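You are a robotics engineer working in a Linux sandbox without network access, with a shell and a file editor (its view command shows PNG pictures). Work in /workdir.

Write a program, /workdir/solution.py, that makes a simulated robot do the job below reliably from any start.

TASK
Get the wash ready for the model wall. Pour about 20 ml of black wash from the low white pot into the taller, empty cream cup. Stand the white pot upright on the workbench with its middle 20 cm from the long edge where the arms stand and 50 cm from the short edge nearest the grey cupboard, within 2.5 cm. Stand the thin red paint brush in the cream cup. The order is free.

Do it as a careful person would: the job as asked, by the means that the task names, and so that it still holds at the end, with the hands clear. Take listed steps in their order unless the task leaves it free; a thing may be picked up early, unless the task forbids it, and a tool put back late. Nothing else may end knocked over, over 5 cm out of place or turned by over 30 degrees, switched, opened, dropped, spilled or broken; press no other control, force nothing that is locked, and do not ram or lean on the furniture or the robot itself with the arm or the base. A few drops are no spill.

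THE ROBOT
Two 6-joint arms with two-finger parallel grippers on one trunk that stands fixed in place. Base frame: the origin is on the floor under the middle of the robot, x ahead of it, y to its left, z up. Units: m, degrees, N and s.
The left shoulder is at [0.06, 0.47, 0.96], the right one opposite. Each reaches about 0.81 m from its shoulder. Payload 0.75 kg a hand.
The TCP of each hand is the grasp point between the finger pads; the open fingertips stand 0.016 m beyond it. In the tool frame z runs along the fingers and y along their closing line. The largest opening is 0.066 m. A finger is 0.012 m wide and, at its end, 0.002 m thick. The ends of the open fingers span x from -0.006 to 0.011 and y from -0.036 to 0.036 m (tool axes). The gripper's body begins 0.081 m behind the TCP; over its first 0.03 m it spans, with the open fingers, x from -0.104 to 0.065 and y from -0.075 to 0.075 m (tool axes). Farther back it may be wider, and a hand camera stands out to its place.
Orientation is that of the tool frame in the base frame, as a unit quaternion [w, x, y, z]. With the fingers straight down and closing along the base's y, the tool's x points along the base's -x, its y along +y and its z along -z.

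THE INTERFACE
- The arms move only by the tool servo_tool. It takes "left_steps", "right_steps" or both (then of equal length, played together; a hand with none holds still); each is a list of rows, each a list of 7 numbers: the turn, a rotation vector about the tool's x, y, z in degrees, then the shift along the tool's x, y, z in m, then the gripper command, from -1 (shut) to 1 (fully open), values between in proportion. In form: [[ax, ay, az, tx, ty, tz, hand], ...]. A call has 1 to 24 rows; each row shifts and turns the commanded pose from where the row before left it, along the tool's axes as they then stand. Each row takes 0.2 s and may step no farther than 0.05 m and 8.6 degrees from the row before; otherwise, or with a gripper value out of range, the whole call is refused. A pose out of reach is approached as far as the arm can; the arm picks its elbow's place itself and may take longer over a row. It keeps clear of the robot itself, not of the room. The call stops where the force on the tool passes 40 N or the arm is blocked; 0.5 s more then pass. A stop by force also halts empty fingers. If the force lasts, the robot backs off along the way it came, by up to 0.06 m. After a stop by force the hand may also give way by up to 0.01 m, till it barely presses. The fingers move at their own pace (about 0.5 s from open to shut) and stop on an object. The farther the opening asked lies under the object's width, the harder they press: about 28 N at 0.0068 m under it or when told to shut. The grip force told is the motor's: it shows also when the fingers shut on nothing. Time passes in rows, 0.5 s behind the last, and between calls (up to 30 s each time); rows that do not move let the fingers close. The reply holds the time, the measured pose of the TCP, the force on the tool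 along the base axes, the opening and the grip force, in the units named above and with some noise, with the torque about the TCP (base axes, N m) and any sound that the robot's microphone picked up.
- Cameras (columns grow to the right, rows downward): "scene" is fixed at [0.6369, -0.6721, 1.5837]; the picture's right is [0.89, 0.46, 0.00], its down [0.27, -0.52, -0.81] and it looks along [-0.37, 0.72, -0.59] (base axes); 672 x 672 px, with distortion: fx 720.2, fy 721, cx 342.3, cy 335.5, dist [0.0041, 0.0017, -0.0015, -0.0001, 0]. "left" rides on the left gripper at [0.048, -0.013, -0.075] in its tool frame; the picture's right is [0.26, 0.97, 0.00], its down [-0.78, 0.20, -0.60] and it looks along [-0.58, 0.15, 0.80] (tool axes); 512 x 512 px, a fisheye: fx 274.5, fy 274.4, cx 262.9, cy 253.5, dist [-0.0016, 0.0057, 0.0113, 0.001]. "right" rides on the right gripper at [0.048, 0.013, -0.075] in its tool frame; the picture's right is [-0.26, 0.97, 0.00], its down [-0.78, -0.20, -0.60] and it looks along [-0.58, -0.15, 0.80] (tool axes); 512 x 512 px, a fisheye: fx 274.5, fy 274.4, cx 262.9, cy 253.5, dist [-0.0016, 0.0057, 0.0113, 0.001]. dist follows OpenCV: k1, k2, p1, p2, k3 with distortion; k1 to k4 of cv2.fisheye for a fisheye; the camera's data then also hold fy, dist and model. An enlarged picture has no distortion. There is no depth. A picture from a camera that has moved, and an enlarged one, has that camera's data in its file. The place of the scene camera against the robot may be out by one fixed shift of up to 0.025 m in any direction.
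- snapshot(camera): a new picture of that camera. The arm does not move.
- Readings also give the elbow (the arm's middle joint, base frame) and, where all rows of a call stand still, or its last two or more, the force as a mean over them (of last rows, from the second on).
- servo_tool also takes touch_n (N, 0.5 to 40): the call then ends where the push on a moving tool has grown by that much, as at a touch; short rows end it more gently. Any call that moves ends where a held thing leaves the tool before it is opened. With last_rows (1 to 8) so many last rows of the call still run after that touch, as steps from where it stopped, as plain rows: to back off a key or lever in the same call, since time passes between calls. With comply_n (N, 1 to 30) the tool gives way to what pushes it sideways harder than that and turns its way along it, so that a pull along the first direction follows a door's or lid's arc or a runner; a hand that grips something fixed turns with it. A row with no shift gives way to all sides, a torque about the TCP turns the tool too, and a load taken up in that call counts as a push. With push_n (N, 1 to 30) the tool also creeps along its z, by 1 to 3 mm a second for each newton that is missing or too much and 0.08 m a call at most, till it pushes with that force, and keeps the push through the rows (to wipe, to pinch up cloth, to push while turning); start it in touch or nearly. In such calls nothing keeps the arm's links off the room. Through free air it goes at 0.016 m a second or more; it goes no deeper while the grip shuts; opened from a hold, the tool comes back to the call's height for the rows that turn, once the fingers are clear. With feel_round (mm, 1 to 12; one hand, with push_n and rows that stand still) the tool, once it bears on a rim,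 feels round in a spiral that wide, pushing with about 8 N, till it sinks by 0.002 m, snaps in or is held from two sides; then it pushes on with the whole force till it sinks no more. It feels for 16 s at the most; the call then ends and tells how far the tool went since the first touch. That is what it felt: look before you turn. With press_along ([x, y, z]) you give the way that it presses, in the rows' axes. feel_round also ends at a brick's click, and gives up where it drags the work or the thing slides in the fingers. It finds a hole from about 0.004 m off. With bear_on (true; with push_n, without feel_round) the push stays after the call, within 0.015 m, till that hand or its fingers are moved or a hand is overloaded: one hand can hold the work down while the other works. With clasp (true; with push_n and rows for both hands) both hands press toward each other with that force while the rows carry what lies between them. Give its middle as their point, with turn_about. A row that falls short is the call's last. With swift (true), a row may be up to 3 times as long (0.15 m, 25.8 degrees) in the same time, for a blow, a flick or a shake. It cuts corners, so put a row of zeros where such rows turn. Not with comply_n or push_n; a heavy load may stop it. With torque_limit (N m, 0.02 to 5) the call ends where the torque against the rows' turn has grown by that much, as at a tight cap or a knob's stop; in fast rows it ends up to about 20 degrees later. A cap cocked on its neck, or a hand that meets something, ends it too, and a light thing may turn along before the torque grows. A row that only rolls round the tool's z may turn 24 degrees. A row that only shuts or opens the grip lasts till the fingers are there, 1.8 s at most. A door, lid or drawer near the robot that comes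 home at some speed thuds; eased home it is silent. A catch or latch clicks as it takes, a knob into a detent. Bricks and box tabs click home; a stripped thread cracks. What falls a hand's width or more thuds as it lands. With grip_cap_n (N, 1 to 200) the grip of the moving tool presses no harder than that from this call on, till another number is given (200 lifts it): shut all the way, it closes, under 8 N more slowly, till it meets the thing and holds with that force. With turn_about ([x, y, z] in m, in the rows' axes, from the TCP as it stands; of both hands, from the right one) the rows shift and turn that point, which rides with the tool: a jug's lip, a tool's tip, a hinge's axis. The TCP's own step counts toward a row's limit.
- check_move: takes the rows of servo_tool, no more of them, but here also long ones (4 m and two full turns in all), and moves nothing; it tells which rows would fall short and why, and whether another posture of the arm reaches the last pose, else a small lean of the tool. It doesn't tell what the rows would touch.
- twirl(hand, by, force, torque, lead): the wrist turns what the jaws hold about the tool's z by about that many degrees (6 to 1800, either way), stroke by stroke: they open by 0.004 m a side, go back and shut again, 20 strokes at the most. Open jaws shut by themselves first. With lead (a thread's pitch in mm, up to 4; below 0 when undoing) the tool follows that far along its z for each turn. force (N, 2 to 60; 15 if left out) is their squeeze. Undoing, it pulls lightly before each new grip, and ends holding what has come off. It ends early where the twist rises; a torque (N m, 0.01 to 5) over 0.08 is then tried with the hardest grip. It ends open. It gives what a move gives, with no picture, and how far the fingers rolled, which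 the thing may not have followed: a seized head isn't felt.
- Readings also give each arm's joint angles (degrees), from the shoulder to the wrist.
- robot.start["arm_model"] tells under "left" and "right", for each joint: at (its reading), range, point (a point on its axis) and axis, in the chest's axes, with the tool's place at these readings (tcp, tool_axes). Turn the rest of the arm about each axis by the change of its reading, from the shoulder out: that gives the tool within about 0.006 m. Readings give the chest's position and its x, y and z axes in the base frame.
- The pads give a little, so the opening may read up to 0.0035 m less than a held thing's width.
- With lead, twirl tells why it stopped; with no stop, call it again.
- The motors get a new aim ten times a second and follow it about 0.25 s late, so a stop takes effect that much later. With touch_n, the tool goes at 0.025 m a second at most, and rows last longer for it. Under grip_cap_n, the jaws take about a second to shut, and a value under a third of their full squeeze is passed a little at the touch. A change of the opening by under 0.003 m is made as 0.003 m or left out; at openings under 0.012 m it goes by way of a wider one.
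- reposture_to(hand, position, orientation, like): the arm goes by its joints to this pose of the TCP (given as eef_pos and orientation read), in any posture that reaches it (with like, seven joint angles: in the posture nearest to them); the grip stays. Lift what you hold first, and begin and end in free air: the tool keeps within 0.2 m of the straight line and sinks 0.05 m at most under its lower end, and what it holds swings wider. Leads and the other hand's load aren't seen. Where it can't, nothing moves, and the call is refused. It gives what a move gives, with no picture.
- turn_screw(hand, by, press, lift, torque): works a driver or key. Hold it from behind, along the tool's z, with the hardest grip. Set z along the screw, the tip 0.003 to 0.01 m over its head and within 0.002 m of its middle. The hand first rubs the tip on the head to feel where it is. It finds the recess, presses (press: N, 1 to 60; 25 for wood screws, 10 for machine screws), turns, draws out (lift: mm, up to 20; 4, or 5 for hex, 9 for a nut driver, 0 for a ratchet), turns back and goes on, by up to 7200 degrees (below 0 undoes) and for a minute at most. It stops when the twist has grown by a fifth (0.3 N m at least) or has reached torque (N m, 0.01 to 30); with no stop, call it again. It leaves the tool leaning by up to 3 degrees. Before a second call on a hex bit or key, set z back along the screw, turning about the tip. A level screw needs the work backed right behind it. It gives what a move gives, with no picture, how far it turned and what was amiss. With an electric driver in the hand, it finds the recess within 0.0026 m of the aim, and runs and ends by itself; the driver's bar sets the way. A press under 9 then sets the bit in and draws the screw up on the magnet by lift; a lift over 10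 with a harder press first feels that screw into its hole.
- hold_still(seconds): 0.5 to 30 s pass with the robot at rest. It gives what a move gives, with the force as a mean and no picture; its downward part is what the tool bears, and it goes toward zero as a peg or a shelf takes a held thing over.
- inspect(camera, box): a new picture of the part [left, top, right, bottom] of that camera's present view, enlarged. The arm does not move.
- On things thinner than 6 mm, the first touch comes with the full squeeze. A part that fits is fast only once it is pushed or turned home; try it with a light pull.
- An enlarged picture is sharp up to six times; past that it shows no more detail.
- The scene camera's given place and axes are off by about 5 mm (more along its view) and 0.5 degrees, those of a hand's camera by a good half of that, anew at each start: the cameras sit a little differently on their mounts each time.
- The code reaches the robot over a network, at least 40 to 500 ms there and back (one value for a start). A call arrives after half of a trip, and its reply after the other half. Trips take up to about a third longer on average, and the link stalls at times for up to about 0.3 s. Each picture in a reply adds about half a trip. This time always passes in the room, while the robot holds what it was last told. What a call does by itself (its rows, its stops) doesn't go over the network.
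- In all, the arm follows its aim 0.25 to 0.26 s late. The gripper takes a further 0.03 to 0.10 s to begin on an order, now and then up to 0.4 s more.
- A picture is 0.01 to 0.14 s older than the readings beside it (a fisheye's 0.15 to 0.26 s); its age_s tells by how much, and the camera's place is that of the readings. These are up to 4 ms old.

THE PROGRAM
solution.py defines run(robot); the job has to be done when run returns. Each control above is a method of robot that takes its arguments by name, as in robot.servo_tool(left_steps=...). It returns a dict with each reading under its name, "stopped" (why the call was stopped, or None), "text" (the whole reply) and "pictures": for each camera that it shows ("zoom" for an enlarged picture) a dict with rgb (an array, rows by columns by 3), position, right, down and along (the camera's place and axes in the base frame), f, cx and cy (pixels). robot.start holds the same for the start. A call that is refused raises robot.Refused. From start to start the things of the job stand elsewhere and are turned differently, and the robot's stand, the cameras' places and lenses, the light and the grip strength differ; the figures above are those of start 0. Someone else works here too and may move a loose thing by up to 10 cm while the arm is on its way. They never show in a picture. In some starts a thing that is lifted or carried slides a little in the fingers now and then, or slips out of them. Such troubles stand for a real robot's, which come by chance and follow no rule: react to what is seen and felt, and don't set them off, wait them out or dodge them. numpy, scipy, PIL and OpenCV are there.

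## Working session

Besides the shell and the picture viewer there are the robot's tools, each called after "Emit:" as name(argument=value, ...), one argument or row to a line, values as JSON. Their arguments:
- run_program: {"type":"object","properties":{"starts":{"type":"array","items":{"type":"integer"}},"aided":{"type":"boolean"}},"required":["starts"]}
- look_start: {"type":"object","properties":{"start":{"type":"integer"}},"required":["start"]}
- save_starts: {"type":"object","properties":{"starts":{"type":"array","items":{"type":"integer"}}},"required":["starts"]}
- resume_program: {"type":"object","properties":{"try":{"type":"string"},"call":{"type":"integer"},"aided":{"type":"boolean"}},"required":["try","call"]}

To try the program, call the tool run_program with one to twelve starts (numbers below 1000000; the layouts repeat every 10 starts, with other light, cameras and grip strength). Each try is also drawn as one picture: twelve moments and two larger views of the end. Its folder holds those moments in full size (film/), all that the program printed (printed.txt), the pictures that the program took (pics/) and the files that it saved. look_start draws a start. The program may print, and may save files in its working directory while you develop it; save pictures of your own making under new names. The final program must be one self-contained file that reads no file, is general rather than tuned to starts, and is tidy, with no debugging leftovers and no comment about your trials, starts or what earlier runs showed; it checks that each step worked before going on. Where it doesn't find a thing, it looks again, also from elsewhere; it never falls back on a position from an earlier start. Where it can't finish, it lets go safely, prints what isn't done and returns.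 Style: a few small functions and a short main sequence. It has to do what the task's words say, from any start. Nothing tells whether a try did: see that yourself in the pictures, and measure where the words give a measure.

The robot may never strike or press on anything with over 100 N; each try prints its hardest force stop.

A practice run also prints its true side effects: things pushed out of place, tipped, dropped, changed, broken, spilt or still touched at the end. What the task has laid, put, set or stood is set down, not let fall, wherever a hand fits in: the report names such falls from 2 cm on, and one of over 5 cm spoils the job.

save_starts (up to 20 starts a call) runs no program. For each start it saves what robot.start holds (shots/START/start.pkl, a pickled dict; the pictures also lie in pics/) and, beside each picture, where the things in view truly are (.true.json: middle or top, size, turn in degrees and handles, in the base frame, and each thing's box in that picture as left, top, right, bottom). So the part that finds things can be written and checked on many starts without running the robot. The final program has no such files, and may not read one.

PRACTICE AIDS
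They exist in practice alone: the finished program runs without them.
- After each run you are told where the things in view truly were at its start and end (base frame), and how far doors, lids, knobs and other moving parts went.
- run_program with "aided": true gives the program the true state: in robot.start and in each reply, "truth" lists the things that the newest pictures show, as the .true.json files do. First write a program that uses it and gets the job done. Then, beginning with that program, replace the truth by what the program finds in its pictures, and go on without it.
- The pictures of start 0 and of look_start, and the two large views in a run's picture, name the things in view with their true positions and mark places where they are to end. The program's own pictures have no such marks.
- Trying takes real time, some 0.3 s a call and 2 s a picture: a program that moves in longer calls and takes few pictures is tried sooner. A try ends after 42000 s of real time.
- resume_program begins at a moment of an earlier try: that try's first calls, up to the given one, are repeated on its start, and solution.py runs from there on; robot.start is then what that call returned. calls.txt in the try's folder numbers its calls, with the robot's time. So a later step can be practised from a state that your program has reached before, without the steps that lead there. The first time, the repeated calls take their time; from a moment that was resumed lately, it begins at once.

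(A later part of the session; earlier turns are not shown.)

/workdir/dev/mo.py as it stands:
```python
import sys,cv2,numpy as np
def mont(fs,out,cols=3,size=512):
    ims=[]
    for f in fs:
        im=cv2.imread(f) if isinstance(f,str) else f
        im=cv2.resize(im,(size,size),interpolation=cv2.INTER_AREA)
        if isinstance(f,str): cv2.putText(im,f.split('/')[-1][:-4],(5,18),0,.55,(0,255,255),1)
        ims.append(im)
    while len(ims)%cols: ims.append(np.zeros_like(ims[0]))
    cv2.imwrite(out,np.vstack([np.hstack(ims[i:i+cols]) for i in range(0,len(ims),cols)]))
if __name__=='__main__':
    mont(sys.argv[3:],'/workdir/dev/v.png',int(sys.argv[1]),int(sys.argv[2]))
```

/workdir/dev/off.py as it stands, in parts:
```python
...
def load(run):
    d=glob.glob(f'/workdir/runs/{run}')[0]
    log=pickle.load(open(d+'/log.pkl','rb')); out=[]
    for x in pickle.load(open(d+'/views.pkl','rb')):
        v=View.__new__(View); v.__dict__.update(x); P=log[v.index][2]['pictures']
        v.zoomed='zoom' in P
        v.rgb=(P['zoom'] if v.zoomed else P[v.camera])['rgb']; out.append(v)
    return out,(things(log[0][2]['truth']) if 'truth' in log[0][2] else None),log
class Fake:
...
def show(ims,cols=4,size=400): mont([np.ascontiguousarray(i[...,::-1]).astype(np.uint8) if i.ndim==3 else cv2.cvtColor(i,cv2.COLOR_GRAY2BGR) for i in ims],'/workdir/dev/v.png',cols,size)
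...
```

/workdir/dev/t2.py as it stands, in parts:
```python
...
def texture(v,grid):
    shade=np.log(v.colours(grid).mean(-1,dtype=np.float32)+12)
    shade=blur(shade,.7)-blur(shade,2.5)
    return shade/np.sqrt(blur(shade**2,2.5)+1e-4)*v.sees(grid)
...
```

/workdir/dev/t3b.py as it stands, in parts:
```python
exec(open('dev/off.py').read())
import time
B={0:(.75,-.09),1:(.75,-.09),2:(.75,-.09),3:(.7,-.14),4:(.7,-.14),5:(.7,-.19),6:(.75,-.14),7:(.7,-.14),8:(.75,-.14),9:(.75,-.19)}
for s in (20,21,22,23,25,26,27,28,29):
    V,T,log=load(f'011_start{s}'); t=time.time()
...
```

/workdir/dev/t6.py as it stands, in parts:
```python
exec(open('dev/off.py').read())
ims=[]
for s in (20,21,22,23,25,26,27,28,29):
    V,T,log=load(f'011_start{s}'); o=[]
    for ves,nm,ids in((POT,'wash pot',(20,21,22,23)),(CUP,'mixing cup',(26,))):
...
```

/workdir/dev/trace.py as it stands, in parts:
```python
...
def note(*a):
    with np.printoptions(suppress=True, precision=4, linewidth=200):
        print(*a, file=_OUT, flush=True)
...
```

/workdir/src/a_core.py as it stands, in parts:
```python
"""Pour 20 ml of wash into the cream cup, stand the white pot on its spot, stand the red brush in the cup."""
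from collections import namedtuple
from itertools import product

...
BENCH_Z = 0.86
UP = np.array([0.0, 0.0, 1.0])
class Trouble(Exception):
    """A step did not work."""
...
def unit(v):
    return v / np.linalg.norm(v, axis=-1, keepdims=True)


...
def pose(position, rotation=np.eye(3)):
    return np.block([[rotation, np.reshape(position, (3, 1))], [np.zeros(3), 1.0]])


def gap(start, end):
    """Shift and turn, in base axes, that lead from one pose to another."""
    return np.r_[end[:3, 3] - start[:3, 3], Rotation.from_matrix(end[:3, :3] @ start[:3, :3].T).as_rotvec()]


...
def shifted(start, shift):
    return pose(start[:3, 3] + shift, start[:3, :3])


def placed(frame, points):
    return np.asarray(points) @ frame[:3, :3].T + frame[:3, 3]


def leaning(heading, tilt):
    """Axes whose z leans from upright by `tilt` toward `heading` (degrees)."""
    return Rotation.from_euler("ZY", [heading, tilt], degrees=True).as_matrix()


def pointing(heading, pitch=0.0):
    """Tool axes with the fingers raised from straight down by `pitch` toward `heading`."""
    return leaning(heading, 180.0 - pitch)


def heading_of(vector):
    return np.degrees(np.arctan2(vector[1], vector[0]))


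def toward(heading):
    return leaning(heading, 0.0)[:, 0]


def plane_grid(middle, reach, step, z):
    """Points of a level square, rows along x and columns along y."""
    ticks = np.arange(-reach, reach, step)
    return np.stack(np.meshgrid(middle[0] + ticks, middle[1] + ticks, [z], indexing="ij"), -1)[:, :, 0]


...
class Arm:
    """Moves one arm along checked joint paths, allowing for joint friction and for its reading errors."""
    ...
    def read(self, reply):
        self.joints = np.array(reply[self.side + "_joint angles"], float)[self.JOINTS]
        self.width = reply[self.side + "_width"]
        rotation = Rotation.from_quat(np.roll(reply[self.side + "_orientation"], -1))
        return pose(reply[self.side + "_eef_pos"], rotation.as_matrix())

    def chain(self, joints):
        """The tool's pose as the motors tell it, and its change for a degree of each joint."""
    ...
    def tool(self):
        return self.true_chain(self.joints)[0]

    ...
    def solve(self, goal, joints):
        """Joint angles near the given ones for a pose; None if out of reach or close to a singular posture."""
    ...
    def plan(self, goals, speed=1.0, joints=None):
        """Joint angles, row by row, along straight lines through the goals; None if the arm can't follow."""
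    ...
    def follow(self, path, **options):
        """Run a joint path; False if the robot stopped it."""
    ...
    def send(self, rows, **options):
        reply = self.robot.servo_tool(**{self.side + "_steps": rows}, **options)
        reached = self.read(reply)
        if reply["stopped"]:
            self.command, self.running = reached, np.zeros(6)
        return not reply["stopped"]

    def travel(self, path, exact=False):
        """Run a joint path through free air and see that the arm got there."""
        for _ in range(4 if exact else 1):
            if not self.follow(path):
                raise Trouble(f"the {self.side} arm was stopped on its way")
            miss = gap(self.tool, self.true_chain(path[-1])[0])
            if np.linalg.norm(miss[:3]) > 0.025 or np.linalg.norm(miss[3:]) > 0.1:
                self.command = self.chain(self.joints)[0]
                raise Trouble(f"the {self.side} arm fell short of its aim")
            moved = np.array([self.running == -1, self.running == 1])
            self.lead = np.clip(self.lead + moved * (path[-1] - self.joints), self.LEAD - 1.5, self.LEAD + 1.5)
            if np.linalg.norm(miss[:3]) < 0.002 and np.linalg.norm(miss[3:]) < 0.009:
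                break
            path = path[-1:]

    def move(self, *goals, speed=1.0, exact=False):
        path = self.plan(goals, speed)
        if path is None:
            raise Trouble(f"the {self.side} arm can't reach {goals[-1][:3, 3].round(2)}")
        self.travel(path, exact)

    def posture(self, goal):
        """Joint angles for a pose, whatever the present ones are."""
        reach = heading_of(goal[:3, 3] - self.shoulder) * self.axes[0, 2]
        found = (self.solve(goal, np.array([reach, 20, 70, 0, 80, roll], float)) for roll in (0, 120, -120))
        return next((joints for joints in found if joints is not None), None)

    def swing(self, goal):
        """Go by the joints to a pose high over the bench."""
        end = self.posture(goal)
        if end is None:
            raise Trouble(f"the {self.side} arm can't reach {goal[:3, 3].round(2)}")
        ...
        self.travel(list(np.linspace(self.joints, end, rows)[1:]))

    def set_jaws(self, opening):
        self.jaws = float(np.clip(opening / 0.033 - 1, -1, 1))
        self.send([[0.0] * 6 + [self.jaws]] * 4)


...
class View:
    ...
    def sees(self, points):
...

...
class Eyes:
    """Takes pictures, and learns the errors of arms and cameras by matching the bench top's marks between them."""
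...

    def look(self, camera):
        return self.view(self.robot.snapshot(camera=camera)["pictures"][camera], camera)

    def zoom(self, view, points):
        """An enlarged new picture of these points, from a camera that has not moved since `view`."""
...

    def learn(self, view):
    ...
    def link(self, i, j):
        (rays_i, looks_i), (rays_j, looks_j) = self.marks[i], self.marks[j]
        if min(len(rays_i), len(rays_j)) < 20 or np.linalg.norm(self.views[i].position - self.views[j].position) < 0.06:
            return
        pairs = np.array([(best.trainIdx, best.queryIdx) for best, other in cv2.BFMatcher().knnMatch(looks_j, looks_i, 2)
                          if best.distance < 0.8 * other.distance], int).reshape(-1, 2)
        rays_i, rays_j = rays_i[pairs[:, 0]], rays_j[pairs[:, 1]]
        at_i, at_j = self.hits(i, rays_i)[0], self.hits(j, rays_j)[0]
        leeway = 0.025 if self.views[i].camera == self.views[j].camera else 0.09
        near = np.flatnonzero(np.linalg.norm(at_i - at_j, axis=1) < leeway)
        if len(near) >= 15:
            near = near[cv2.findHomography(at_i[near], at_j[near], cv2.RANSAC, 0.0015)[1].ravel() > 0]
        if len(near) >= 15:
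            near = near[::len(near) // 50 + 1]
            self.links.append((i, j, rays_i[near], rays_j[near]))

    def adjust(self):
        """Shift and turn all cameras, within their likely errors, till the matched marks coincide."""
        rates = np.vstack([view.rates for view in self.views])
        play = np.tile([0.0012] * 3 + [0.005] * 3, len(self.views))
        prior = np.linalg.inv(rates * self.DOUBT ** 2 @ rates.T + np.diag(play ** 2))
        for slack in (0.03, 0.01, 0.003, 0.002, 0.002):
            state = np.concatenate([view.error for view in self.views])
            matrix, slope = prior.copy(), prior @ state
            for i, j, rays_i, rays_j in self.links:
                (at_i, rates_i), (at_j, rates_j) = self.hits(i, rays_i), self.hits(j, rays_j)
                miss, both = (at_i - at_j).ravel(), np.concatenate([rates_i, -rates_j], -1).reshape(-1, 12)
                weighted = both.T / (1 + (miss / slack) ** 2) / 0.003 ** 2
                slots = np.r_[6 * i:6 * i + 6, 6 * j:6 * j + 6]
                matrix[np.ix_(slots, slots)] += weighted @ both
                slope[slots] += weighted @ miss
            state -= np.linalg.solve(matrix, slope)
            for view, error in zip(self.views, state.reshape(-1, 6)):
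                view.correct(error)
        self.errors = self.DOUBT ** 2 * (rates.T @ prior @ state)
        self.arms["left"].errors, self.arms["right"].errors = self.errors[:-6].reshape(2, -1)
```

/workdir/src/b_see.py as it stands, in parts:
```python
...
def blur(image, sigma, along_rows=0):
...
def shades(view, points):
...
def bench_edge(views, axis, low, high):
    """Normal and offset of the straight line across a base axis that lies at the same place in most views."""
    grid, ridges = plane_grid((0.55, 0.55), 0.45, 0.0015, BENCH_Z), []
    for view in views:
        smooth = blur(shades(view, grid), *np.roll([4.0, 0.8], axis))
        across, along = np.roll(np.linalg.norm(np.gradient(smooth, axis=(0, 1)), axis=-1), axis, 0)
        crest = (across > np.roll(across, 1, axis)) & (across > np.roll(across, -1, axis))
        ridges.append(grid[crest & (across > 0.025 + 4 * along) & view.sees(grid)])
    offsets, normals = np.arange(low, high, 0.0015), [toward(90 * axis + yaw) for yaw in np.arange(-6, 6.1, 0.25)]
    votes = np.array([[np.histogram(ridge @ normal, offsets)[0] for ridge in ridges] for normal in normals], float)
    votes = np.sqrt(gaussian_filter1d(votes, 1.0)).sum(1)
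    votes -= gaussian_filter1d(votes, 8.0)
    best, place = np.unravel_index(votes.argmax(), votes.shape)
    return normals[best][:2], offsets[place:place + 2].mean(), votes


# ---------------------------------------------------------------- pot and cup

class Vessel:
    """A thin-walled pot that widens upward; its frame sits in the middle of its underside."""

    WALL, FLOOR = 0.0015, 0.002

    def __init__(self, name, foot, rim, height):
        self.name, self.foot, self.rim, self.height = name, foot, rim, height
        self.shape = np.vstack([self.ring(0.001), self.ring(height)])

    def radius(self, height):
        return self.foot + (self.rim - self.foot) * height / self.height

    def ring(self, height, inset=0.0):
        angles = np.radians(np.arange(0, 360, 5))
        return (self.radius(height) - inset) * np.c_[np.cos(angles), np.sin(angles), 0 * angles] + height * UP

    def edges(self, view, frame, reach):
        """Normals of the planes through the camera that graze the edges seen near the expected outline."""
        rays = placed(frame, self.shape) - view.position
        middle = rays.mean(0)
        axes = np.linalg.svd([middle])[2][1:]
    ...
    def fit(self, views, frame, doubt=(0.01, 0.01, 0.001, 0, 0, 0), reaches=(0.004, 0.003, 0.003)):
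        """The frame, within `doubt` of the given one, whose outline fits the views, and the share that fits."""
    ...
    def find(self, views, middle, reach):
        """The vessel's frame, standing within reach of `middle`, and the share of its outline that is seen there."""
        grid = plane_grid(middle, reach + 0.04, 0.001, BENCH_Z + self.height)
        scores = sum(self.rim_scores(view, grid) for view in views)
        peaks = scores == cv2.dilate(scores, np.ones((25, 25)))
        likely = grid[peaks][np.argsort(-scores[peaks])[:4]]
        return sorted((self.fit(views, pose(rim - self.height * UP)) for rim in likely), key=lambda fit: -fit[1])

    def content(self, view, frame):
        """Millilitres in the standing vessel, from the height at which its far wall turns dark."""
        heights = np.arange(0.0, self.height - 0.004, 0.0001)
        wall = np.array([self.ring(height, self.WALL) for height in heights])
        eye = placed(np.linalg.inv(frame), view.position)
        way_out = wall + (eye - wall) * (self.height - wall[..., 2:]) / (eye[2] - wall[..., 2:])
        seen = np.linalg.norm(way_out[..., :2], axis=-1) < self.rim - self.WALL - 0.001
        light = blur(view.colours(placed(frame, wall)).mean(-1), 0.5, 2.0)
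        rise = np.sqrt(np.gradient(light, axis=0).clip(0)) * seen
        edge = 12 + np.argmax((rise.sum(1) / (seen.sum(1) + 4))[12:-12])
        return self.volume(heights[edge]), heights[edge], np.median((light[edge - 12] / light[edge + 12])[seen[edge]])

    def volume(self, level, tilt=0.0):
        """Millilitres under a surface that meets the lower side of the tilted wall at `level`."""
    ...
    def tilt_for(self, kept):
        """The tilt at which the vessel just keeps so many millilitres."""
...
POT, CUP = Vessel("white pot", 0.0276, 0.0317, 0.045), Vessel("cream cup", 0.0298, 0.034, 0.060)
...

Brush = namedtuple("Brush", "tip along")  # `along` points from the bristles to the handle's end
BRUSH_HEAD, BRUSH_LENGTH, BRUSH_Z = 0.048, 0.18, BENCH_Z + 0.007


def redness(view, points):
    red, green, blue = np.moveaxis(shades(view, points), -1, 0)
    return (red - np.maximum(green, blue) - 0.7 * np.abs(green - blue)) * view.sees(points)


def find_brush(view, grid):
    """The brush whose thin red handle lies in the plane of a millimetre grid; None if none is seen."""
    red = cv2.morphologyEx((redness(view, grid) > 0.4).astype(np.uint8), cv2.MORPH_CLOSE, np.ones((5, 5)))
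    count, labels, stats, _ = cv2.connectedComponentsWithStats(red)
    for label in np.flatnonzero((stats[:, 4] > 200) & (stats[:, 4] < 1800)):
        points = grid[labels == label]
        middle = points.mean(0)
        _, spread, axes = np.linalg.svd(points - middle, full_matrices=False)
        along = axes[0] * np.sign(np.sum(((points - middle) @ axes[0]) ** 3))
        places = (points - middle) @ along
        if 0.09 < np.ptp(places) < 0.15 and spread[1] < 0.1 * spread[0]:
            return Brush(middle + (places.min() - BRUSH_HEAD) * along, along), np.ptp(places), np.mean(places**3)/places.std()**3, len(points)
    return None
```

```bash
cd /workdir && python3 - <<'E'
s=open('src/a_core.py').read()
s=s.replace('from collections import namedtuple\n','import time\nfrom collections import namedtuple\n')
s=s.replace('''    def look(self, camera):
''','''    def look(self, camera):
        time.sleep(0.4)  # pictures are older than the readings, so the arm has to be at rest for a moment
''')
s=s.replace('''        play = np.tile([0.0012] * 3 + [0.005] * 3, len(self.views))
''','''        play = np.kron([0.05 if view.camera == "scene" else 1.0 for view in self.views], [0.0012] * 3 + [0.005] * 3)
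''')
s=s.replace('''        if min(len(rays_i), len(rays_j)) < 20 or np.linalg.norm(self.views[i].position - self.views[j].position) < 0.06:
''','''        apart = np.linalg.norm(self.views[i].position - self.views[j].position)
        if min(len(rays_i), len(rays_j)) < 20 or not (0.06 < apart < 0.35 or self.views[i].camera == "scene"):
''')
s=s.replace('''            self.command, self.running = reached, np.zeros(6)
        return not reply["stopped"]
''','''            way = unit(self.command[:3, :3] @ rows[-1][3:6] + 1e-12)
            on_line = shifted(self.command, way * (way @ gap(self.command, reached)[:3]))
            self.command, self.running = on_line if "touch_n" in options else reached, np.zeros(6)
        return not reply["stopped"]
''')
s=s.replace('''            moved = np.array([self.running == -1, self.running == 1])
            self.lead = np.clip(self.lead + moved * (path[-1] - self.joints), self.LEAD - 1.5, self.LEAD + 1.5)
''','''            gain = np.array([self.running == -1, self.running == 1]) * (0.8 if len(path) == 1 else 0.3)
            self.lead = np.clip(self.lead + gain * (path[-1] - self.joints), self.LEAD - 1.5, self.LEAD + 1.5)
''')
s=s.replace('''    def set_jaws(self, opening):
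''','''    def reaches(self, goals):
        first = self.posture(goals[0])
        return first is not None and self.plan(goals[1:], 2.0, first) is not None

    def touch_down(self, depth):
        """Sink by at most `depth`; True if the tool or what it holds met something."""
        path = self.plan([shifted(self.tool, -depth * UP)], 0.06)
        return path is not None and not self.follow(path, touch_n=4.0)

    def rise(self, z):
        """Go straight up to this height, drawing in as far as the arm's reach demands."""
        lift, inward = max(z - self.tool[2, 3], 0.0), -toward(heading_of(self.tool[:3, 3] - self.shoulder))
        paths = (self.plan([shifted(self.tool, lift * (UP + slant * inward))], 0.5) for slant in (0, 0.3, 0.6, 1.0))
        path = next((path for path in paths if path), None)
        if path is None:
            raise Trouble(f"the {self.side} arm can't rise")
        self.travel(path)

    def set_jaws(self, opening):
''')
open('src/a_core.py','w').write(s)

s=open('src/b_see.py').read()
s=s.replace("offsets[place:place + 2].mean(), votes\n",'''offsets[place:place + 2].mean()


def find_spot(views):
    """The place for the pot: 20 cm from the edge at the arms, 50 cm from the edge at the cupboard on their left."""
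    (ahead, front), (leftward, end) = bench_edge(views, 0, 0.15, 0.5), bench_edge(views, 1, 0.4, 0.95)
    if abs(ahead @ leftward) > 0.04:
        raise Trouble("the bench's edges were not found")
    return np.r_[np.linalg.solve([ahead, leftward], [front + 0.20, end - 0.50]), BENCH_Z]


def find_clutter(views):
    """Points that fill what stands on the bench, up to the height at which the views agree on its texture."""
    floor, heights, agreement = plane_grid((0.56, 0.16), 0.32, 0.002, BENCH_Z), np.arange(0, 0.125, 0.005), []
    for height in heights:
        textures = []
        for view in views:
            shade = shades(view, floor + height * UP).mean(-1)
            shade = blur(shade, 0.7) - blur(shade, 2.5)
            textures.append(shade / np.sqrt(blur(shade ** 2, 2.5) + 1e-4) * view.sees(floor + height * UP))
        agreement.append(blur(np.sum(textures, 0) ** 2 - np.sum(np.square(textures), 0), 2.5))
    sure = np.max(agreement, 0) > np.maximum(agreement[0], 0) + 12
    tops = heights[cv2.medianBlur((np.argmax(agreement, 0) * sure).astype(np.uint8), 7)]
    return np.vstack([floor[tops >= height][::2] + height * UP for height in heights[4:]])
''')
s=s.replace("WALL, FLOOR = 0.0015, 0.002","WALL, FLOOR = 0.002, 0.002")
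s=s.replace("return sorted((self.fit(views, pose(rim - self.height * UP)) for rim in likely), key=lambda fit: -fit[1])","return max((self.fit(views, pose(rim - self.height * UP)) for rim in likely), key=lambda fit: fit[1])")
s=s.replace('''        return self.volume(heights[edge]), heights[edge], np.median((light[edge - 12] / light[edge + 12])[seen[edge]])
''','''        dark = np.mean((light[edge - 12] < 0.7 * light[edge + 12])[seen[edge]]) > 0.5
        return self.volume(heights[edge]) if dark else 0.0
''')
a=s.index("Brush = namedtuple")
s=s[:a]+'''Brush = namedtuple("Brush", "tip along")  # `along` points from the bristles to the handle's end
BRUSH_HEAD, BRUSH_Z = 0.057, BENCH_Z + 0.007


def is_red(view, points):
    red, green, blue = np.moveaxis(shades(view, points), -1, 0)
    return (red - np.maximum(green, blue) - 0.7 * np.abs(green - blue) > 0.4) & view.sees(points)


def find_brush(view, grid, handle_side=np.zeros(3)):
    """The brush whose thin red handle lies in the plane of a millimetre grid; None if none is seen."""
    red = cv2.morphologyEx(is_red(view, grid).astype(np.uint8), cv2.MORPH_CLOSE, np.ones((5, 5)))
    _, labels, stats, _ = cv2.connectedComponentsWithStats(red)
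    for label in np.argsort(-stats[:, 4])[1:8]:
        points = grid[labels == label]
        for _ in range(3):  # take in the pieces that a finger or a highlight cuts off
            middle = points.mean(0)
            along = np.linalg.eigh((points - middle).T @ (points - middle))[1][:, 2]
            offsets = grid[red > 0] - middle
            in_line = (np.linalg.norm(np.cross(offsets, along), axis=1) < 0.006) & (np.abs(offsets @ along) < 0.078)
            points = grid[red > 0][in_line | (labels[red > 0] == label)]
        places, breadth = (points - middle) @ along, np.linalg.norm(np.cross(points - middle, along), axis=1)
        if len(points) < 450 or not 0.108 < np.ptp(places) < 0.14 or np.percentile(breadth, 95) > 0.007:
            continue
        ends = middle + np.percentile(places, [0.5, 99.5])[:, None] * along
        beyond = shades(view, ends[:, None] + np.outer([-1, 1], np.linspace(0.035, 0.05, 8))[..., None] * along)
        # The handle is thicker toward the bristles, and these are dark.
        taper = np.mean(places ** 3) / places.std() ** 3
        flipped = int(5 * taper + beyond[1].mean() - beyond[0].mean() + 10 * along @ handle_side < 0)
        along = -along if flipped else along
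        return Brush(ends[flipped] - BRUSH_HEAD * along, along)
    return None


def brush_stands(view, cup):
    """Whether the red handle is seen to rise from the cup's floor over its rim."""
    ways = np.array([leaning(*angles)[:, 2] for angles in product(range(0, 360, 2), range(20, 52, 2))])
    rests = cup + CUP.height * UP + (CUP.rim - 0.007) * unit(ways * [1, 1, 0])
    return is_red(view, rests[:, None] + np.linspace(0.0, 0.08, 40)[:, None] * ways[:, None]).mean(1).max() > 0.75
'''
open('src/b_see.py','w').write(s)
E
cat > src/c_job.py <<'E'


# ---------------------------------------------------------------- looking and planning

WANTED_ML, OPEN, SEEN = 20.0, 0.066, 0.7
# Where the hands look over the bench from: x, y, z, heading and pitch.
SURVEY = {"right": [(0.42, -0.22, 1.08, 0, 0), (0.42, -0.22, 1.06, 90, 0), (0.52, -0.14, 1.06, 20, 30),
                    (0.44, -0.08, 1.08, 45, 20), (0.36, -0.16, 1.07, -90, 0)],
          "left": [(0.40, 0.80, 1.15, 0, 10), (0.40, 0.70, 1.15, 0, 0), (0.40, 0.60, 1.15, 0, 0),
                   (0.42, 0.48, 1.14, 0, 0), (0.42, 0.35, 1.12, 0, 0), (0.42, 0.22, 1.10, 0, 0),
                   (0.42, 0.08, 1.08, -30, 15), (0.56, 0.10, 1.06, -35, 35), (0.58, 0.26, 1.08, -10, 20),
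                   (0.56, 0.38, 1.11, 0, 20), (0.50, 0.30, 1.08, -90, 0), (0.46, 0.18, 1.06, -110, 0),
                   (0.46, 0.20, 1.06, 90, 0), (0.50, 0.34, 1.10, 90, 0)]}


def hand_shape():
    """Points that fill the open fingers, the gripper's body and the wrist, in tool axes."""
    points = np.mgrid[-0.104:0.07:0.012, -0.072:0.08:0.012, -0.225:0.02:0.012].reshape(3, -1).T
    x, y, depth = np.abs(points - [0.002, 0.0, 0.016]).T
    fingers = (x < 0.011 + 0.25 * depth) & (y < 0.04 + 0.4 * depth)
    return points[np.select([depth < 0.09, depth < 0.13], [fingers, depth > 0], np.hypot(x, y) < 0.05)]


HAND = hand_shape()


class Job:
    """The robot and what it knows about the bench."""

    def __init__(self, robot):
        self.robot, self.left, self.right = robot, Arm(robot, "left"), Arm(robot, "right")
        self.eyes = Eyes(robot, self.left, self.right)
        self.places, self.spot, self.clutter = {}, None, None
        self.pot_hold = None  # the tool's pose in the pot's frame, while the pot is held
        self.brush_pick = None  # the arm that holds the brush, and its pose when it picked it up


def park(arm):
    arm.rise(1.02)
    arm.swing(pose([0.28, 0.85 * arm.shoulder[1], 1.14], pointing(-65 * np.sign(arm.shoulder[1]), 50)))


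def tour(job, arm):
    """Views of the bench from all of an arm's survey places."""
    for *place, heading, pitch in SURVEY[arm.side]:
        arm.swing(pose(place, pointing(heading, pitch)))
        yield job.eyes.look(arm.side)
    park(arm)


def survey(job):
    """Learn the reading errors, and find the pot, the cup, the pot's spot and what else stands about."""
    views = [job.eyes.learn(job.eyes.look("scene"))]
    views += [job.eyes.learn(view) for arm in (job.right, job.left) for view in tour(job, arm)]
    job.spot, job.clutter = find_spot(views), find_clutter(views)
    for vessel in (POT, CUP):
        job.places[vessel] = vessel.find(views, (0.55, 0.12), 0.32)[0][:3, 3]
        job.clutter = job.clutter[np.linalg.norm((job.clutter - job.places[vessel])[:, :2], axis=1) > vessel.rim + 0.014]


def look_at(job, arm, point, distance, swerve=0.0):
    """A view of a point from obliquely above, past the fingertips."""
    heading = heading_of(point - arm.shoulder) + swerve
    goals = [pose(point, pointing(heading, pitch)) @ pose([-0.035, 0, 0.075 - distance]) for pitch in (33, 45, 60)]
    arm.swing(next((goal for goal in goals if arm.reaches([goal])), goals[-1]))
    return job.eyes.look(arm.side)


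def inspect(job, vessel):
    """Find a vessel afresh from close above, and tell the millilitres in it."""
    for distance, swerve in ((0.18, 0), (0.26, 0), (0.18, 0), (0.3, -40), (0.18, -25), (0.3, 40), (0.18, 25)):
        expected = job.places[vessel]
        view = look_at(job, job.left, expected + vessel.height * UP, distance, swerve)
        frame, share = vessel.find([view], expected, distance - 0.08)
        if share > SEEN:
            job.places[vessel] = frame[:3, 3]
            if np.linalg.norm(frame[:3, 3] - expected) < 0.02:
                close = job.eyes.zoom(view, placed(frame, vessel.shape))
                return vessel.content(close, vessel.fit([close], frame, (0.005, 0.005, 0.005, 0, 0, 0))[0])
    raise Trouble(f"the {vessel.name} is not seen standing upright")


def choose(arm, options, obstacles, shape=HAND):
    """Merit and key of the reachable option (key, cost, poses) that keeps clearest of the obstacles."""
    tree = cKDTree(obstacles)

    def merit(cost, goals):
        room = tree.query(np.vstack([placed(goal, shape) for goal in goals]), distance_upper_bound=0.03)[0]
        return min(room.min(), 0.03) - 1e-4 * np.sum(room < 0.006) - cost

    ranked = sorted(((merit(cost, goals), key, goals) for key, cost, goals in options), key=lambda option: -option[0])
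    return next(((value, key) for value, key, goals in ranked if arm.reaches(goals)), (-np.inf, None))


# ---------------------------------------------------------------- handling the pot

CARRY = 0.115 * UP


def pot_grip(pitch):
    """The tool's pose in the pot's frame, across the pot just under its rim."""
    return pose([0.002, 0.0, POT.height - 0.010], pointing(0, pitch))


def standing(place, heading, back=0.0, up=0.0):
    return pose(place - back * toward(heading) + up * UP, leaning(heading, 0))


def pouring(cup, heading, tilt):
    """The tilted pot's frame with both lip and foot over the cup's mouth, since the wash runs down its side."""
    axes = leaning(heading, tilt)
    foot, lip = axes @ [POT.foot, 0, 0], axes @ [POT.rim, 0, POT.height]
    return pose(cup - (0.42 * foot + 0.58 * lip) * [1, 1, 0] + (CUP.height + 0.011 - foot[2]) * UP, axes)


def plan_pot(job, tilts):
    """The pitch of the grip, and the headings for taking the pot, for setting it down and for pouring."""
    arm, pot, cup = job.left, job.places[POT], job.places[CUP]

    def best(pitch, place, swerves, frames, obstacles, load):
        middle = heading_of(place - arm.shoulder) + np.mean(swerves)
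        headings = middle - np.mean(swerves) + np.arange(swerves[0], swerves[1] + 1, 10)
        options = [(heading, 1.5e-4 * abs(heading - middle), [frame @ pot_grip(pitch) for frame in frames(heading)])
                   for heading in headings]
        return choose(arm, options, obstacles, np.vstack([HAND, placed(np.linalg.inv(pot_grip(pitch)), load)]))

    def visit(pitch, place):
        def frames(heading):
            return [standing(place, heading, *offset) for offset in ((0.033, 0.06), (0.033, 0), (-0.01, 0), (-0.01, 0.12))]
        return best(pitch, place, (-70, 70), frames, np.vstack([job.clutter, cup + CUP.shape]), POT.shape[:0])

    def tip(pitch):
        def frames(heading):
            return [standing(cup + CARRY, heading, 0.04)] + [pouring(cup, heading, tilt) for tilt in tilts]
        return best(pitch, cup, (-120, -20), frames, job.clutter, POT.shape)

    plans = {pitch: np.array([visit(pitch, pot), visit(pitch, job.spot), tip(pitch)], float) for pitch in range(10, 60, 10)}
    pitch = max(plans, key=lambda pitch: plans[pitch][:, 0].min() + plans[pitch][:, 0].mean() - 3e-4 * abs(pitch - 30))
    if not np.isfinite(plans[pitch]).all():
        raise Trouble("the pot, its spot or the cup is out of reach")
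    return pitch, *plans[pitch][:, 1]


def track_pot(job):
    """See how the pot now sits in the fingers."""
    arm = job.left
    if not 0.05 < arm.width < 0.064:
        job.places[POT], job.pot_hold = np.r_[arm.tool[:2, 3], BENCH_Z], None
        raise Trouble("the pot is not in the fingers")
    view, expected = job.eyes.look(arm.side), arm.tool @ np.linalg.inv(job.pot_hold)
    fits = [POT.fit([view], expected, (0.004, 0.004, 0.004, 0.1, 0.1, 0), (reach, reach / 2, 0.002, 0.002))
            for reach in (0.003, 0.01)]
    frame, share = max(fits, key=lambda fit: fit[1])
    if share > SEEN:
        axes = Rotation.align_vectors([frame[:3, 2], arm.tool[:3, 1]], [UP, [0, 1, 0]], [1e4, 1])[0].as_matrix()
        job.pot_hold = np.linalg.inv(pose(frame[:3, 3], axes)) @ arm.tool


def take_pot(job, pitch, heading):
    """Come down beside the pot, slide the open fingers round it, and lift it."""
    arm, grip = job.left, pot_grip(pitch)
    arm.swing(standing(job.places[POT], heading, 0.033, 0.11) @ grip)
    for back, up in ((0.033, 0.07), (0.033, 0.035), (0.033, 0.0), (0.02, 0.0)):
        arm.move(standing(job.places[POT], heading, back, up) @ grip, speed=0.3, exact=True)
        frame, share = POT.find([job.eyes.look(arm.side)], job.places[POT], 0.0)
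        if share < SEEN or np.linalg.norm(frame[:3, 3] - job.places[POT]) > 0.012:
            raise Trouble("the pot is not where it was")
        job.places[POT] = frame[:3, 3]
    arm.move(standing(job.places[POT], heading) @ grip, speed=0.1)
    arm.set_jaws(0.0)
    job.pot_hold = np.linalg.inv(standing(job.places[POT], heading)) @ arm.tool
    for lift in (0.02 * UP, CARRY):
        track_pot(job)
        arm.move(standing(job.places[POT] + lift, heading) @ job.pot_hold, speed=0.3)


def cup_stays(job):
    """Whether the scene camera or the free hand still sees the cup at its place."""
    for camera in ("scene", "right"):
        view, frame = job.eyes.look(camera), pose(job.places[CUP])
        if view.sees(job.places[CUP]):
            close = job.eyes.zoom(view, placed(frame, CUP.shape))
            if CUP.fit([close], frame, (0.005, 0.005, 0.005, 0, 0, 0), (0.01, 0.005, 0.003, 0.003))[1] > 0.6:
                return True
    return False


def pour(job, heading, first, last):
    """Tilt the pot slowly over the cup, through the range of tilts in which it pours, and back."""
    arm, cup = job.left, job.places[CUP]

    def tilt(start, end, speed, exact=False):
        track_pot(job)
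        arm.move(*(pouring(cup, heading, angle) @ job.pot_hold for angle in np.linspace(start, end, 4)[1:]),
                 speed=speed, exact=exact)

    track_pot(job)
    arm.move(standing(cup + CARRY, heading, 0.04) @ job.pot_hold, speed=0.4)
    tilt(0, first - 14, 0.3, exact=True)
    if not cup_stays(job):
        raise Trouble("the cup is not where it was")
    tilt(first - 14, first - 7, 0.2, exact=True)
    stages = np.linspace(first - 7, last, 6)
    for start, end in zip(stages, [*stages[1:], last]):
        tilt(start, end, 0.1)
    job.robot.hold_still(seconds=2.0)
    tilt(last, last - 25, 0.4)
    job.robot.hold_still(seconds=2.0)


def set_pot_down(job, place, heading):
    arm = job.left
    now = arm.tool @ np.linalg.inv(job.pot_hold)
    arm.move(standing(np.r_[now[:2, 3], BENCH_Z] + CARRY, heading_of(now[:3, 0])) @ job.pot_hold, speed=0.4)
    for lift, speed in ((CARRY, 0.4), (0.04 * UP, 0.3), (0.012 * UP, 0.2)):
        track_pot(job)
        arm.move(standing(place + lift, heading) @ job.pot_hold, speed=speed, exact=True)
    if not arm.touch_down(0.03):
        raise Trouble("the pot did not meet the bench")
    arm.set_jaws(OPEN)
    job.places[POT], job.pot_hold = place, None
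    arm.move(shifted(arm.tool, 0.012 * UP - 0.02 * toward(heading)), speed=0.15)
    arm.rise(1.0)


def pour_wash(job):
    """Pour, with the pot ending on its spot, and measure the cup; top it up if it is short."""
    for _ in range(4):
        missing = WANTED_ML - inspect(job, CUP)
        if missing < 2.0:
            break
        content = inspect(job, POT)
        first, last = POT.tilt_for(content), POT.tilt_for(content - missing)
        pitch, take_heading, set_heading, pour_heading = plan_pot(job, (first - 14, first, last + 4))
        take_pot(job, pitch, take_heading)
        pour(job, pour_heading, first, last)
        set_pot_down(job, job.spot, set_heading)
    if abs(missing) > 4.0:
        raise Trouble(f"the cup holds {WANTED_ML - missing:.0f} ml")


def stand_pot(job):
    for _ in range(3):
        inspect(job, POT)
        if np.linalg.norm(job.places[POT] - job.spot) < 0.012:
            return
        pitch, take_heading, set_heading, _ = plan_pot(job, ())
        take_pot(job, pitch, take_heading)
        set_pot_down(job, job.spot, set_heading)
    raise Trouble("the pot is off its spot")


# ---------------------------------------------------------------- handling the brush

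BRUSH_GRIP = pose([-0.011, 0.0, 0.112], leaning(0, 90))  # the tool's pose in the brush's frame: tip, and z to the handle


def seek_brush(job):
    grid = plane_grid((0.6, 0.0), 0.5, 0.001, BRUSH_Z)
    views = chain([job.eyes.look("scene")], tour(job, job.right), tour(job, job.left))
    brush = next(filter(None, (find_brush(view, grid) for view in views)), None)
    if brush is None:
        raise Trouble("the red brush is not seen")
    return brush


def over_brush(brush, up):
    return pose(brush.tip + up * UP, leaning(heading_of(brush.along), 90)) @ BRUSH_GRIP


def take_brush(job, arm, brush):
    """Pinch the handle from above, with the fingertips on the bench, and lift it."""
    arm.swing(over_brush(brush, 0.14))
    arm.set_jaws(0.044)
    for up in (0.08, 0.04, 0.018):
        arm.move(over_brush(brush, up), speed=0.4, exact=True)
        seen = find_brush(job.eyes.look(arm.side), plane_grid(arm.tool[:2, 3], 0.13, 0.001, BRUSH_Z))
        if seen is None or np.linalg.norm(seen.tip - brush.tip) > 0.01 + up / 4:
            raise Trouble("the brush is not where it was")
        brush = seen
    arm.set_jaws(0.024)
    arm.move(over_brush(brush, 0.014), speed=0.2, exact=True)
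    if not arm.touch_down(0.03):
        raise Trouble("the fingers did not meet the bench")
    arm.set_jaws(0.0)
    job.brush_pick = arm, arm.tool
    arm.move(over_brush(brush, 0.02), speed=0.2)
    check_brush_held(job, arm)
    arm.rise(1.08)
    check_brush_held(job, arm)


def check_brush_held(job, arm):
    if not 0.002 < arm.width < 0.012:
        job.brush_pick = None
        raise Trouble("the brush is not in the fingers")


def track_brush(job, arm, watcher):
    """The tool's pose in the brush's frame, as seen from the side in the plane between the fingers."""
    check_brush_held(job, arm)
    grid = placed(arm.tool, plane_grid((0, 0), 0.13, 0.001, 0.0)[..., [0, 2, 1]])
    sights = (find_brush(job.eyes.look(camera), grid, -arm.tool[:3, 0]) for camera in (watcher.side, "scene"))
    brush = next(filter(None, sights), None)
    if brush is None:
        raise Trouble("the brush is not seen in the fingers")
    across = arm.tool[:3, 1]
    return np.linalg.inv(pose(brush.tip, np.c_[np.cross(across, brush.along), across, brush.along])) @ arm.tool


def dipping(cup, heading, forward, side, hold):
    """Tool poses that bring the bristles over the cup, dip them, lean the brush toward the rim, and draw back."""
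    upright, leant = (Rotation.from_euler("ZYX", [heading, forward, lean], degrees=True).as_matrix() for lean in (0, side))
    frames = [pose(cup + up * UP - 0.03 * upright[:, 2] * [1, 1, 0], upright) for up in (0.125, 0.08, 0.03)]
    release = pose(cup + 0.008 * UP - 0.03 * leant[:, 2] * [1, 1, 0], leant) @ hold
    clear = release @ pose([0, 0, -0.04])
    return [frame @ hold for frame in frames] + [release, clear, shifted(clear, 0.1 * UP)]


def plan_brush(job, arm):
    cup, reach = job.places[CUP], heading_of(job.places[CUP] - arm.shoulder)
    keys = [(reach + swerve, forward, side) for swerve, forward, side in product(range(-40, 41, 10), (0, 8, 16), (-30, 30))]
    options = [(key, 2e-4 * abs(key[0] - reach), dipping(cup, *key, BRUSH_GRIP)) for key in keys]
    key = choose(arm, options, np.vstack([job.clutter, cup + CUP.shape, job.places[POT] + POT.shape]))[1]
    if key is None:
        raise Trouble(f"the {arm.side} arm can't bring the brush to the cup")
    return key


def stand_brush(job):
    """One hand stands the brush in the cup, bristles down, while the other watches."""
    park(job.left)
    brush = seek_brush(job)
    arm, watcher = job.right, job.left
    plan_brush(job, arm)
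    take_brush(job, arm, brush)
    inspect(job, CUP)
    cup, way, hold = job.places[CUP], plan_brush(job, arm), BRUSH_GRIP
    look_at(job, watcher, cup + 0.08 * UP, 0.27)
    arm.swing(dipping(cup, *way, hold)[0])
    for stage in (1, 2):
        hold = track_brush(job, arm, watcher)
        if CUP.fit([job.eyes.look(watcher.side)], pose(cup))[1] < 0.6:
            raise Trouble("the cup is not where it was")
        arm.move(dipping(cup, *way, hold)[stage], speed=0.3, exact=True)
    release, clear, above = dipping(cup, *way, hold)[3:]
    arm.move(release, speed=0.25)
    arm.set_jaws(0.014)
    job.brush_pick = None
    arm.set_jaws(0.05)
    arm.move(clear, above, speed=0.3)
    park(arm)
    if not any(brush_stands(job.eyes.look(camera), cup) for camera in (watcher.side, "scene")):
        raise Trouble("the brush is not seen standing in the cup")


# ---------------------------------------------------------------- main sequence

def let_go(job):
    """Put down whatever is held and bring both hands clear."""
    if job.pot_hold is not None:
        set_pot_down(job, job.spot, heading_of(job.spot - job.left.shoulder))
    if job.brush_pick is not None:
        arm, pick = job.brush_pick
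        arm.rise(1.1)
        arm.swing(shifted(pick, 0.16 * UP))
        arm.move(shifted(pick, 0.014 * UP), speed=0.4, exact=True)
        arm.touch_down(0.03)
        arm.set_jaws(0.024)
        job.brush_pick = None
    for arm in (job.left, job.right):
        park(arm)
        arm.set_jaws(OPEN)


def attempt(job, step, tries=4):
    """Run a step until it has worked; False if it never did."""
    for again in range(tries):
        try:
            if again:
                let_go(job)
            step(job)
            return True
        except (Trouble, job.robot.Refused) as trouble:
            print(f"{step.__name__}: {trouble}")
    return False


def run(robot):
    job = Job(robot)
    steps = {"pouring 20 ml of wash into the cup": pour_wash, "standing the pot on its spot": stand_pot,
             "standing the brush in the cup": stand_brush}
    surveyed = attempt(job, survey, 2)
    for words, step in steps.items():
        if not (surveyed and attempt(job, step)):
            print(f"Not done: {words}.")
        attempt(job, let_go)
E
sed -i 's/^from itertools import product/from itertools import chain, product/' src/a_core.py
cat >> dev/trace.py <<'E'
def _wrap(name, show):
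    f = globals()[name]
    def g(*a, **k):
        t = _time.process_time(); note(">", name)
        try: r = f(*a, **k)
        except Trouble as e: note("TROUBLE", name, e); raise
        note("<", name, "%.1fs" % (_time.process_time() - t), show(r, *a)); return r
    g.__name__ = name; globals()[name] = g
def _pot(job):
    f = job.left.tool @ np.linalg.inv(job.pot_hold)
    return job.pot_hold[:3, 3] * 1000, Rotation.from_matrix(job.pot_hold[:3, :3] @ pointing(0).T).as_rotvec(degrees=True).round(1), "tilt", round(np.degrees(np.arccos(f[2, 2])), 1)
_SUM = []
_wrap("find_spot", lambda r, *a: r); _wrap("find_clutter", lambda r, *a: (np.save("clutter.npy", r), len(r)))
_wrap("survey", lambda r, job: (list(job.places.values()), job.eyes.errors))
_wrap("inspect", lambda r, job, v: (v.name, r, job.places[v], print(v.name[-3:], round(r, 1), end="; ")))
_wrap("plan_pot", lambda r, job, t: (np.array(r), np.array(t))); _wrap("choose", lambda r, *a: r)
_wrap("track_pot", lambda r, job: _pot(job)); _wrap("cup_stays", lambda r, *a: r)
_wrap("find_brush", lambda r, *a: r); _wrap("track_brush", lambda r, *a: gap(BRUSH_GRIP, r)); _wrap("brush_stands", lambda r, *a: r)
_fit = Vessel.fit
def _ft(self, views, *a, **k):
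    r = _fit(self, views, *a, **k)
    if r[1] > .55 or len(a) > 1: note("   fit", self.name, views[0].index, r[0][:3, 3], round(r[1], 2))
    return r
Vessel.fit = _ft
E
cat > dev/build.sh <<'E'
#!/bin/sh
cd /workdir; if [ "$1" = final ]; then cat src/*.py > solution.py; else cat src/*.py $1 dev/trace.py > solution.py; fi; python3 -m pyflakes solution.py 2>/dev/null; wc -l solution.py
E
chmod +x dev/build.sh; dev/build.sh
cat > dev/t7.py <<'E'
exec(open('dev/off.py').read())
import time
for s in map(int,sys.argv[1:]):
    V,T,log=load(f'011_start{s}'); job=Job(Fake(log)); t=time.time()
    if s==20:
        for arm in (job.left,job.right): print([None if (q:=arm.posture(pose(p[:3],pointing(*p[3:])))) is None else int(q[2]) for p in SURVEY[arm.side]], arm.posture(pose([0.28, 0.85 * arm.shoulder[1], 1.14], pointing(-65 * np.sign(arm.shoulder[1]), 50))))
    vs=[V[0]]+V[3:19]+[V[21],V[25]]
    job.spot,job.clutter=find_spot(vs),find_clutter(vs); t1=time.time()
    for vessel in (POT, CUP):
        job.places[vessel] = vessel.find(vs, (0.55, 0.12), 0.32)[0][:3, 3]
        job.clutter = job.clutter[np.linalg.norm((job.clutter - job.places[vessel])[:, :2], axis=1) > vessel.rim + 0.014]
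    t2=time.time(); R=[]; _c=choose
    def choose(*a): R.append(_c(*a)); return R[-1]
    p=plan_pot(job,(25,39,62)); t3=time.time(); b=plan_brush(job,job.right); choose=_c
    print(s,job.spot[:2],job.places[POT][:2],job.places[CUP][:2],np.round(p),np.round(b),np.round([r[0]*1000 for r in R]),np.diff([t,t1,t2,t3,time.time()]).round())
    g=plane_grid((.6,0),.5,.001,BRUSH_Z); print([None if (b:=find_brush(V[i],g)) is None else (b.tip[:2].round(3).tolist(),round(heading_of(b.along))) for i in (0,3,27,28)])
E
export OMP_NUM_THREADS=1; (python3 dev/t7.py 20 23 > /tmp/a 2>&1 & python3 dev/t7.py 25 28 > /tmp/b 2>&1; wait); cat /tmp/a /tmp/b
```

```text
1025 solution.py
[34, 52, 67, 71, 71, 58, 48, 49, 43, 58, 50, 46, 51, 50] [-23.6758 -36.1216 120.1499  50.0165  92.8291 -84.6222]
[64, 68, 63, 52, 68] [-23.6761 -36.1481 120.17    50.0257  92.8252 -84.63  ]
20 [0.5431 0.2539] [0.5249 0.2273] [0.3794 0.2266] [  30.  -48.  -24. -107.] [75.  0. 30.] [ 4.  2. 29.  4.  1. 29.  4.  2. 29.  2. -1. 29. -1. -3. 28. 24.] [20. 15.  1.  0.]
[([0.353, -0.037], -88), ([0.352, -0.036], -88), ([0.352, -0.038], -88), ([0.352, -0.036], -88)]
23 [0.5023 0.2008] [0.695  0.2193] [0.3444 0.175 ] [  40.  -22.  -21. -116.] [ 56.   8. -30.] [-inf  20.  30. -inf  19.  30. -inf  10.  30.   3.   2.  30.   2.  -2.  30.  25.] [25. 15.  3.  0.]
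[([0.308, -0.092], -88), ([0.31, -0.092], -89), ([0.308, -0.092], -89), None]
25 [0.4984 0.1484] [0.4911 0.1701] [0.3505 0.0959] [  30.  -35.    4. -122.] [73.  8. 30.] [-1.  8. 30. -1.  6. 30. -1.  4. 30. -2. -0. 30. -3. -2. 30. 25.] [21. 15.  1.  0.]
[([0.305, -0.141], -88), ([0.306, -0.141], -89), ([0.305, -0.142], -89), ([0.305, -0.142], -89)]
28 [0.5443 0.208 ] [0.6192 0.1868] [0.4072 0.2182] [  30.    3.  -18. -156.] [73.  0. 30.] [-inf  21.  22. -inf  20.  22.   2.   8.  20.   2.   2.  18.   1.  -4.  16.  25.] [26. 14.  2.  0.]
[([0.35, -0.094], -88), ([0.351, -0.094], -89), ([0.351, -0.096], -89), ([0.379, -0.16], -95)]
```

Emit:
run_program(
  starts=[31,35],
  aided=true,
)

```text
start 31: the program ran to its end; ended at 426 s after 201 calls; force stops 0; side effects: spilled 3 ml or g; something was spilt; picture: runs/012_start31/film.png
truly, at the start (base frame, m): wash pot middle [0.632, 0.251, 0.883], turned -136.0 degrees; mixing cup middle [0.411, 0.202, 0.89], turned 54.0 degrees; workbench top [0.75, -0.09, 0.86], turned 90.0 degrees; red paint brush middle [0.359, -0.132, 0.867], turned 91.0 degrees; lid middle [0.408, 0.408, 0.953], turned 77.0 degrees; lid middle [0.4, 0.35, 0.953], turned 65.0 degrees; lid middle [0.4, 0.466, 0.953], turned 89.0 degrees; lid middle [0.408, 0.524, 0.953], turned 101.0 degrees; white paint bottle middle [0.408, 0.408, 0.909], turned 77.0 degrees; black paint bottle middle [0.4, 0.35, 0.909], turned 65.0 degrees; grey paint bottle middle [0.4, 0.466, 0.909], turned 89.0 degrees; lid middle [0.4, 0.582, 0.953], turned 113.0 degrees; umber paint bottle middle [0.408, 0.524, 0.909], turned 101.0 degrees; small model wall middle [0.52, 0.38, 0.889], turned -84.0 degrees; model wall middle [0.456, -0.05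, 0.895], turned 137.0 degrees; ochre paint bottle middle [0.4, 0.582, 0.909], turned 113.0 degrees
truly, at the end (base frame, m): wash pot middle [0.551, 0.245, 0.883], turned -157.0 degrees; mixing cup middle [0.411, 0.202, 0.89], turned 54.0 degrees; workbench top [0.75, -0.09, 0.86], turned 90.0 degrees; red paint brush middle [0.393, 0.231, 0.931], turned -55.0 degrees; lid middle [0.408, 0.408, 0.953], turned 77.0 degrees; lid middle [0.4, 0.35, 0.953], turned 65.0 degrees; lid middle [0.4, 0.466, 0.953], turned 89.0 degrees; lid middle [0.408, 0.524, 0.953], turned 101.0 degrees; white paint bottle middle [0.408, 0.408, 0.909], turned 77.0 degrees; black paint bottle middle [0.4, 0.35, 0.909], turned 65.0 degrees; grey paint bottle middle [0.4, 0.466, 0.909], turned 89.0 degrees; umber paint bottle middle [0.408, 0.524, 0.909], turned 101.0 degrees; dryer speed switch middle [0.487, -0.376, 0.91], slid to 0.0 (shut 0.0, open 0.02); dryer heat switch middle [0.481, -0.324, 0.902], slid to 0.01 (shut 0.0, open 0.02); ochre paint bottle middle [0.4, 0.582, 0.909], turned 113.0 degrees; hair dryer middle [0.537, -0.369, 0.9], turned 6.0 degrees
truly, parts that move: dryer heat switch slides from 0 (shut) to 20 (open) mm: 10 at the start, 10 to 10 on the way, 10 at the end; dryer speed switch slides from 0 (shut) to 20 (open) mm: 0 at the start, 0 to 0 on the way, 0 at the end; water spray bottle trigger turns from 0 (shut) to 20 (open) degrees: -0 at the start, -0 to -0 on the way, -0 at the end
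cup 0.0; pot 41.2; cup 18.1; pot 21.3; stand_brush: the brush is not where it was
cup 19.2;

start 35: the program ran to its end; ended at 723 s after 358 calls; force stops 0; side effects: spilled 11 ml or g; something was spilt; picture: runs/012_start35/film.png
truly, at the start (base frame, m): wash pot middle [0.493, 0.172, 0.883], turned 98.0 degrees; mixing cup middle [0.352, 0.097, 0.89], turned -19.0 degrees; workbench top [0.7, -0.19, 0.86], turned 90.0 degrees; red paint brush middle [0.309, -0.232, 0.867], turned 91.0 degrees; lid middle [0.35, 0.25, 0.953], turned 65.0 degrees; lid middle [0.358, 0.308, 0.953], turned 77.0 degrees; black paint bottle middle [0.35, 0.25, 0.909], turned 65.0 degrees; model wall middle [0.406, -0.15, 0.895], turned 137.0 degrees; long palette middle [0.393, -0.016, 0.864], turned 90.0 degrees; white paint bottle middle [0.358, 0.308, 0.909], turned 77.0 degrees; lid middle [0.35, 0.366, 0.953], turned 89.0 degrees; square palette middle [0.448, -0.088, 0.864], turned 90.0 degrees; cracked wall end middle [0.453, -0.195, 0.88], turned 137.0 degrees; rinse tin middle [0.528, -0.035, 0.901], turned 90.0 degrees; grey paint bottle middle [0.35, 0.366, 0.909], turned 89.0 degrees; lid middle [0.358, 0.424, 0.953], turned 101.0 degrees
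truly, at the end (base frame, m): wash pot middle [0.501, 0.151, 0.883], turned 153.0 degrees; mixing cup middle [0.352, 0.097, 0.89], turned -19.0 degrees; workbench top [0.7, -0.19, 0.86], turned 90.0 degrees; red paint brush middle [0.385, 0.107, 0.931], turned -165.0 degrees; lid middle [0.35, 0.366, 0.953], turned 89.0 degrees; lid middle [0.358, 0.424, 0.953], turned 101.0 degrees; lid middle [0.35, 0.482, 0.953], turned 113.0 degrees; lid middle [0.358, 0.308, 0.953], turned 77.0 degrees; lid middle [0.35, 0.25, 0.953], turned 65.0 degrees; grey paint bottle middle [0.35, 0.366, 0.909], turned 89.0 degrees; umber paint bottle middle [0.358, 0.424, 0.909], turned 101.0 degrees; ochre paint bottle middle [0.35, 0.482, 0.909], turned 113.0 degrees; white paint bottle middle [0.358, 0.308, 0.909], turned 77.0 degrees; dryer heat switch middle [0.431, -0.424, 0.902], slid to 0.01 (shut 0.0, open 0.02); dryer speed switch middle [0.437, -0.476, 0.91], slid to 0.0 (shut 0.0, open 0.02); black paint bottle middle [0.35, 0.25, 0.909], turned 65.0 degrees
truly, parts that move: dryer heat switch slides from 0 (shut) to 20 (open) mm: 10 at the start, 10 to 10 on the way, 10 at the end; dryer speed switch slides from 0 (shut) to 20 (open) mm: 0 at the start, 0 to 0 on the way, 0 at the end; water spray bottle trigger turns from 0 (shut) to 20 (open) degrees: -0 at the start, -0 to -0 on the way, -0 at the end
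cup 0.0; pot 37.0; cup 17.4; pot 18.2; cup 17.9; pot 14.3; cup 24.8; pour_wash: the cup holds 25 ml
cup 24.8; pour_wash: the cup holds 25 ml
cup 24.8; pour_wash: the cup holds 25 ml
cup 25.0; pour_wash: the cup holds 25 ml
Not done: pouring 20 ml of wash into the cup.
pot 0.0; stand_brush: the brush is not where it was
cup 25.0;
```

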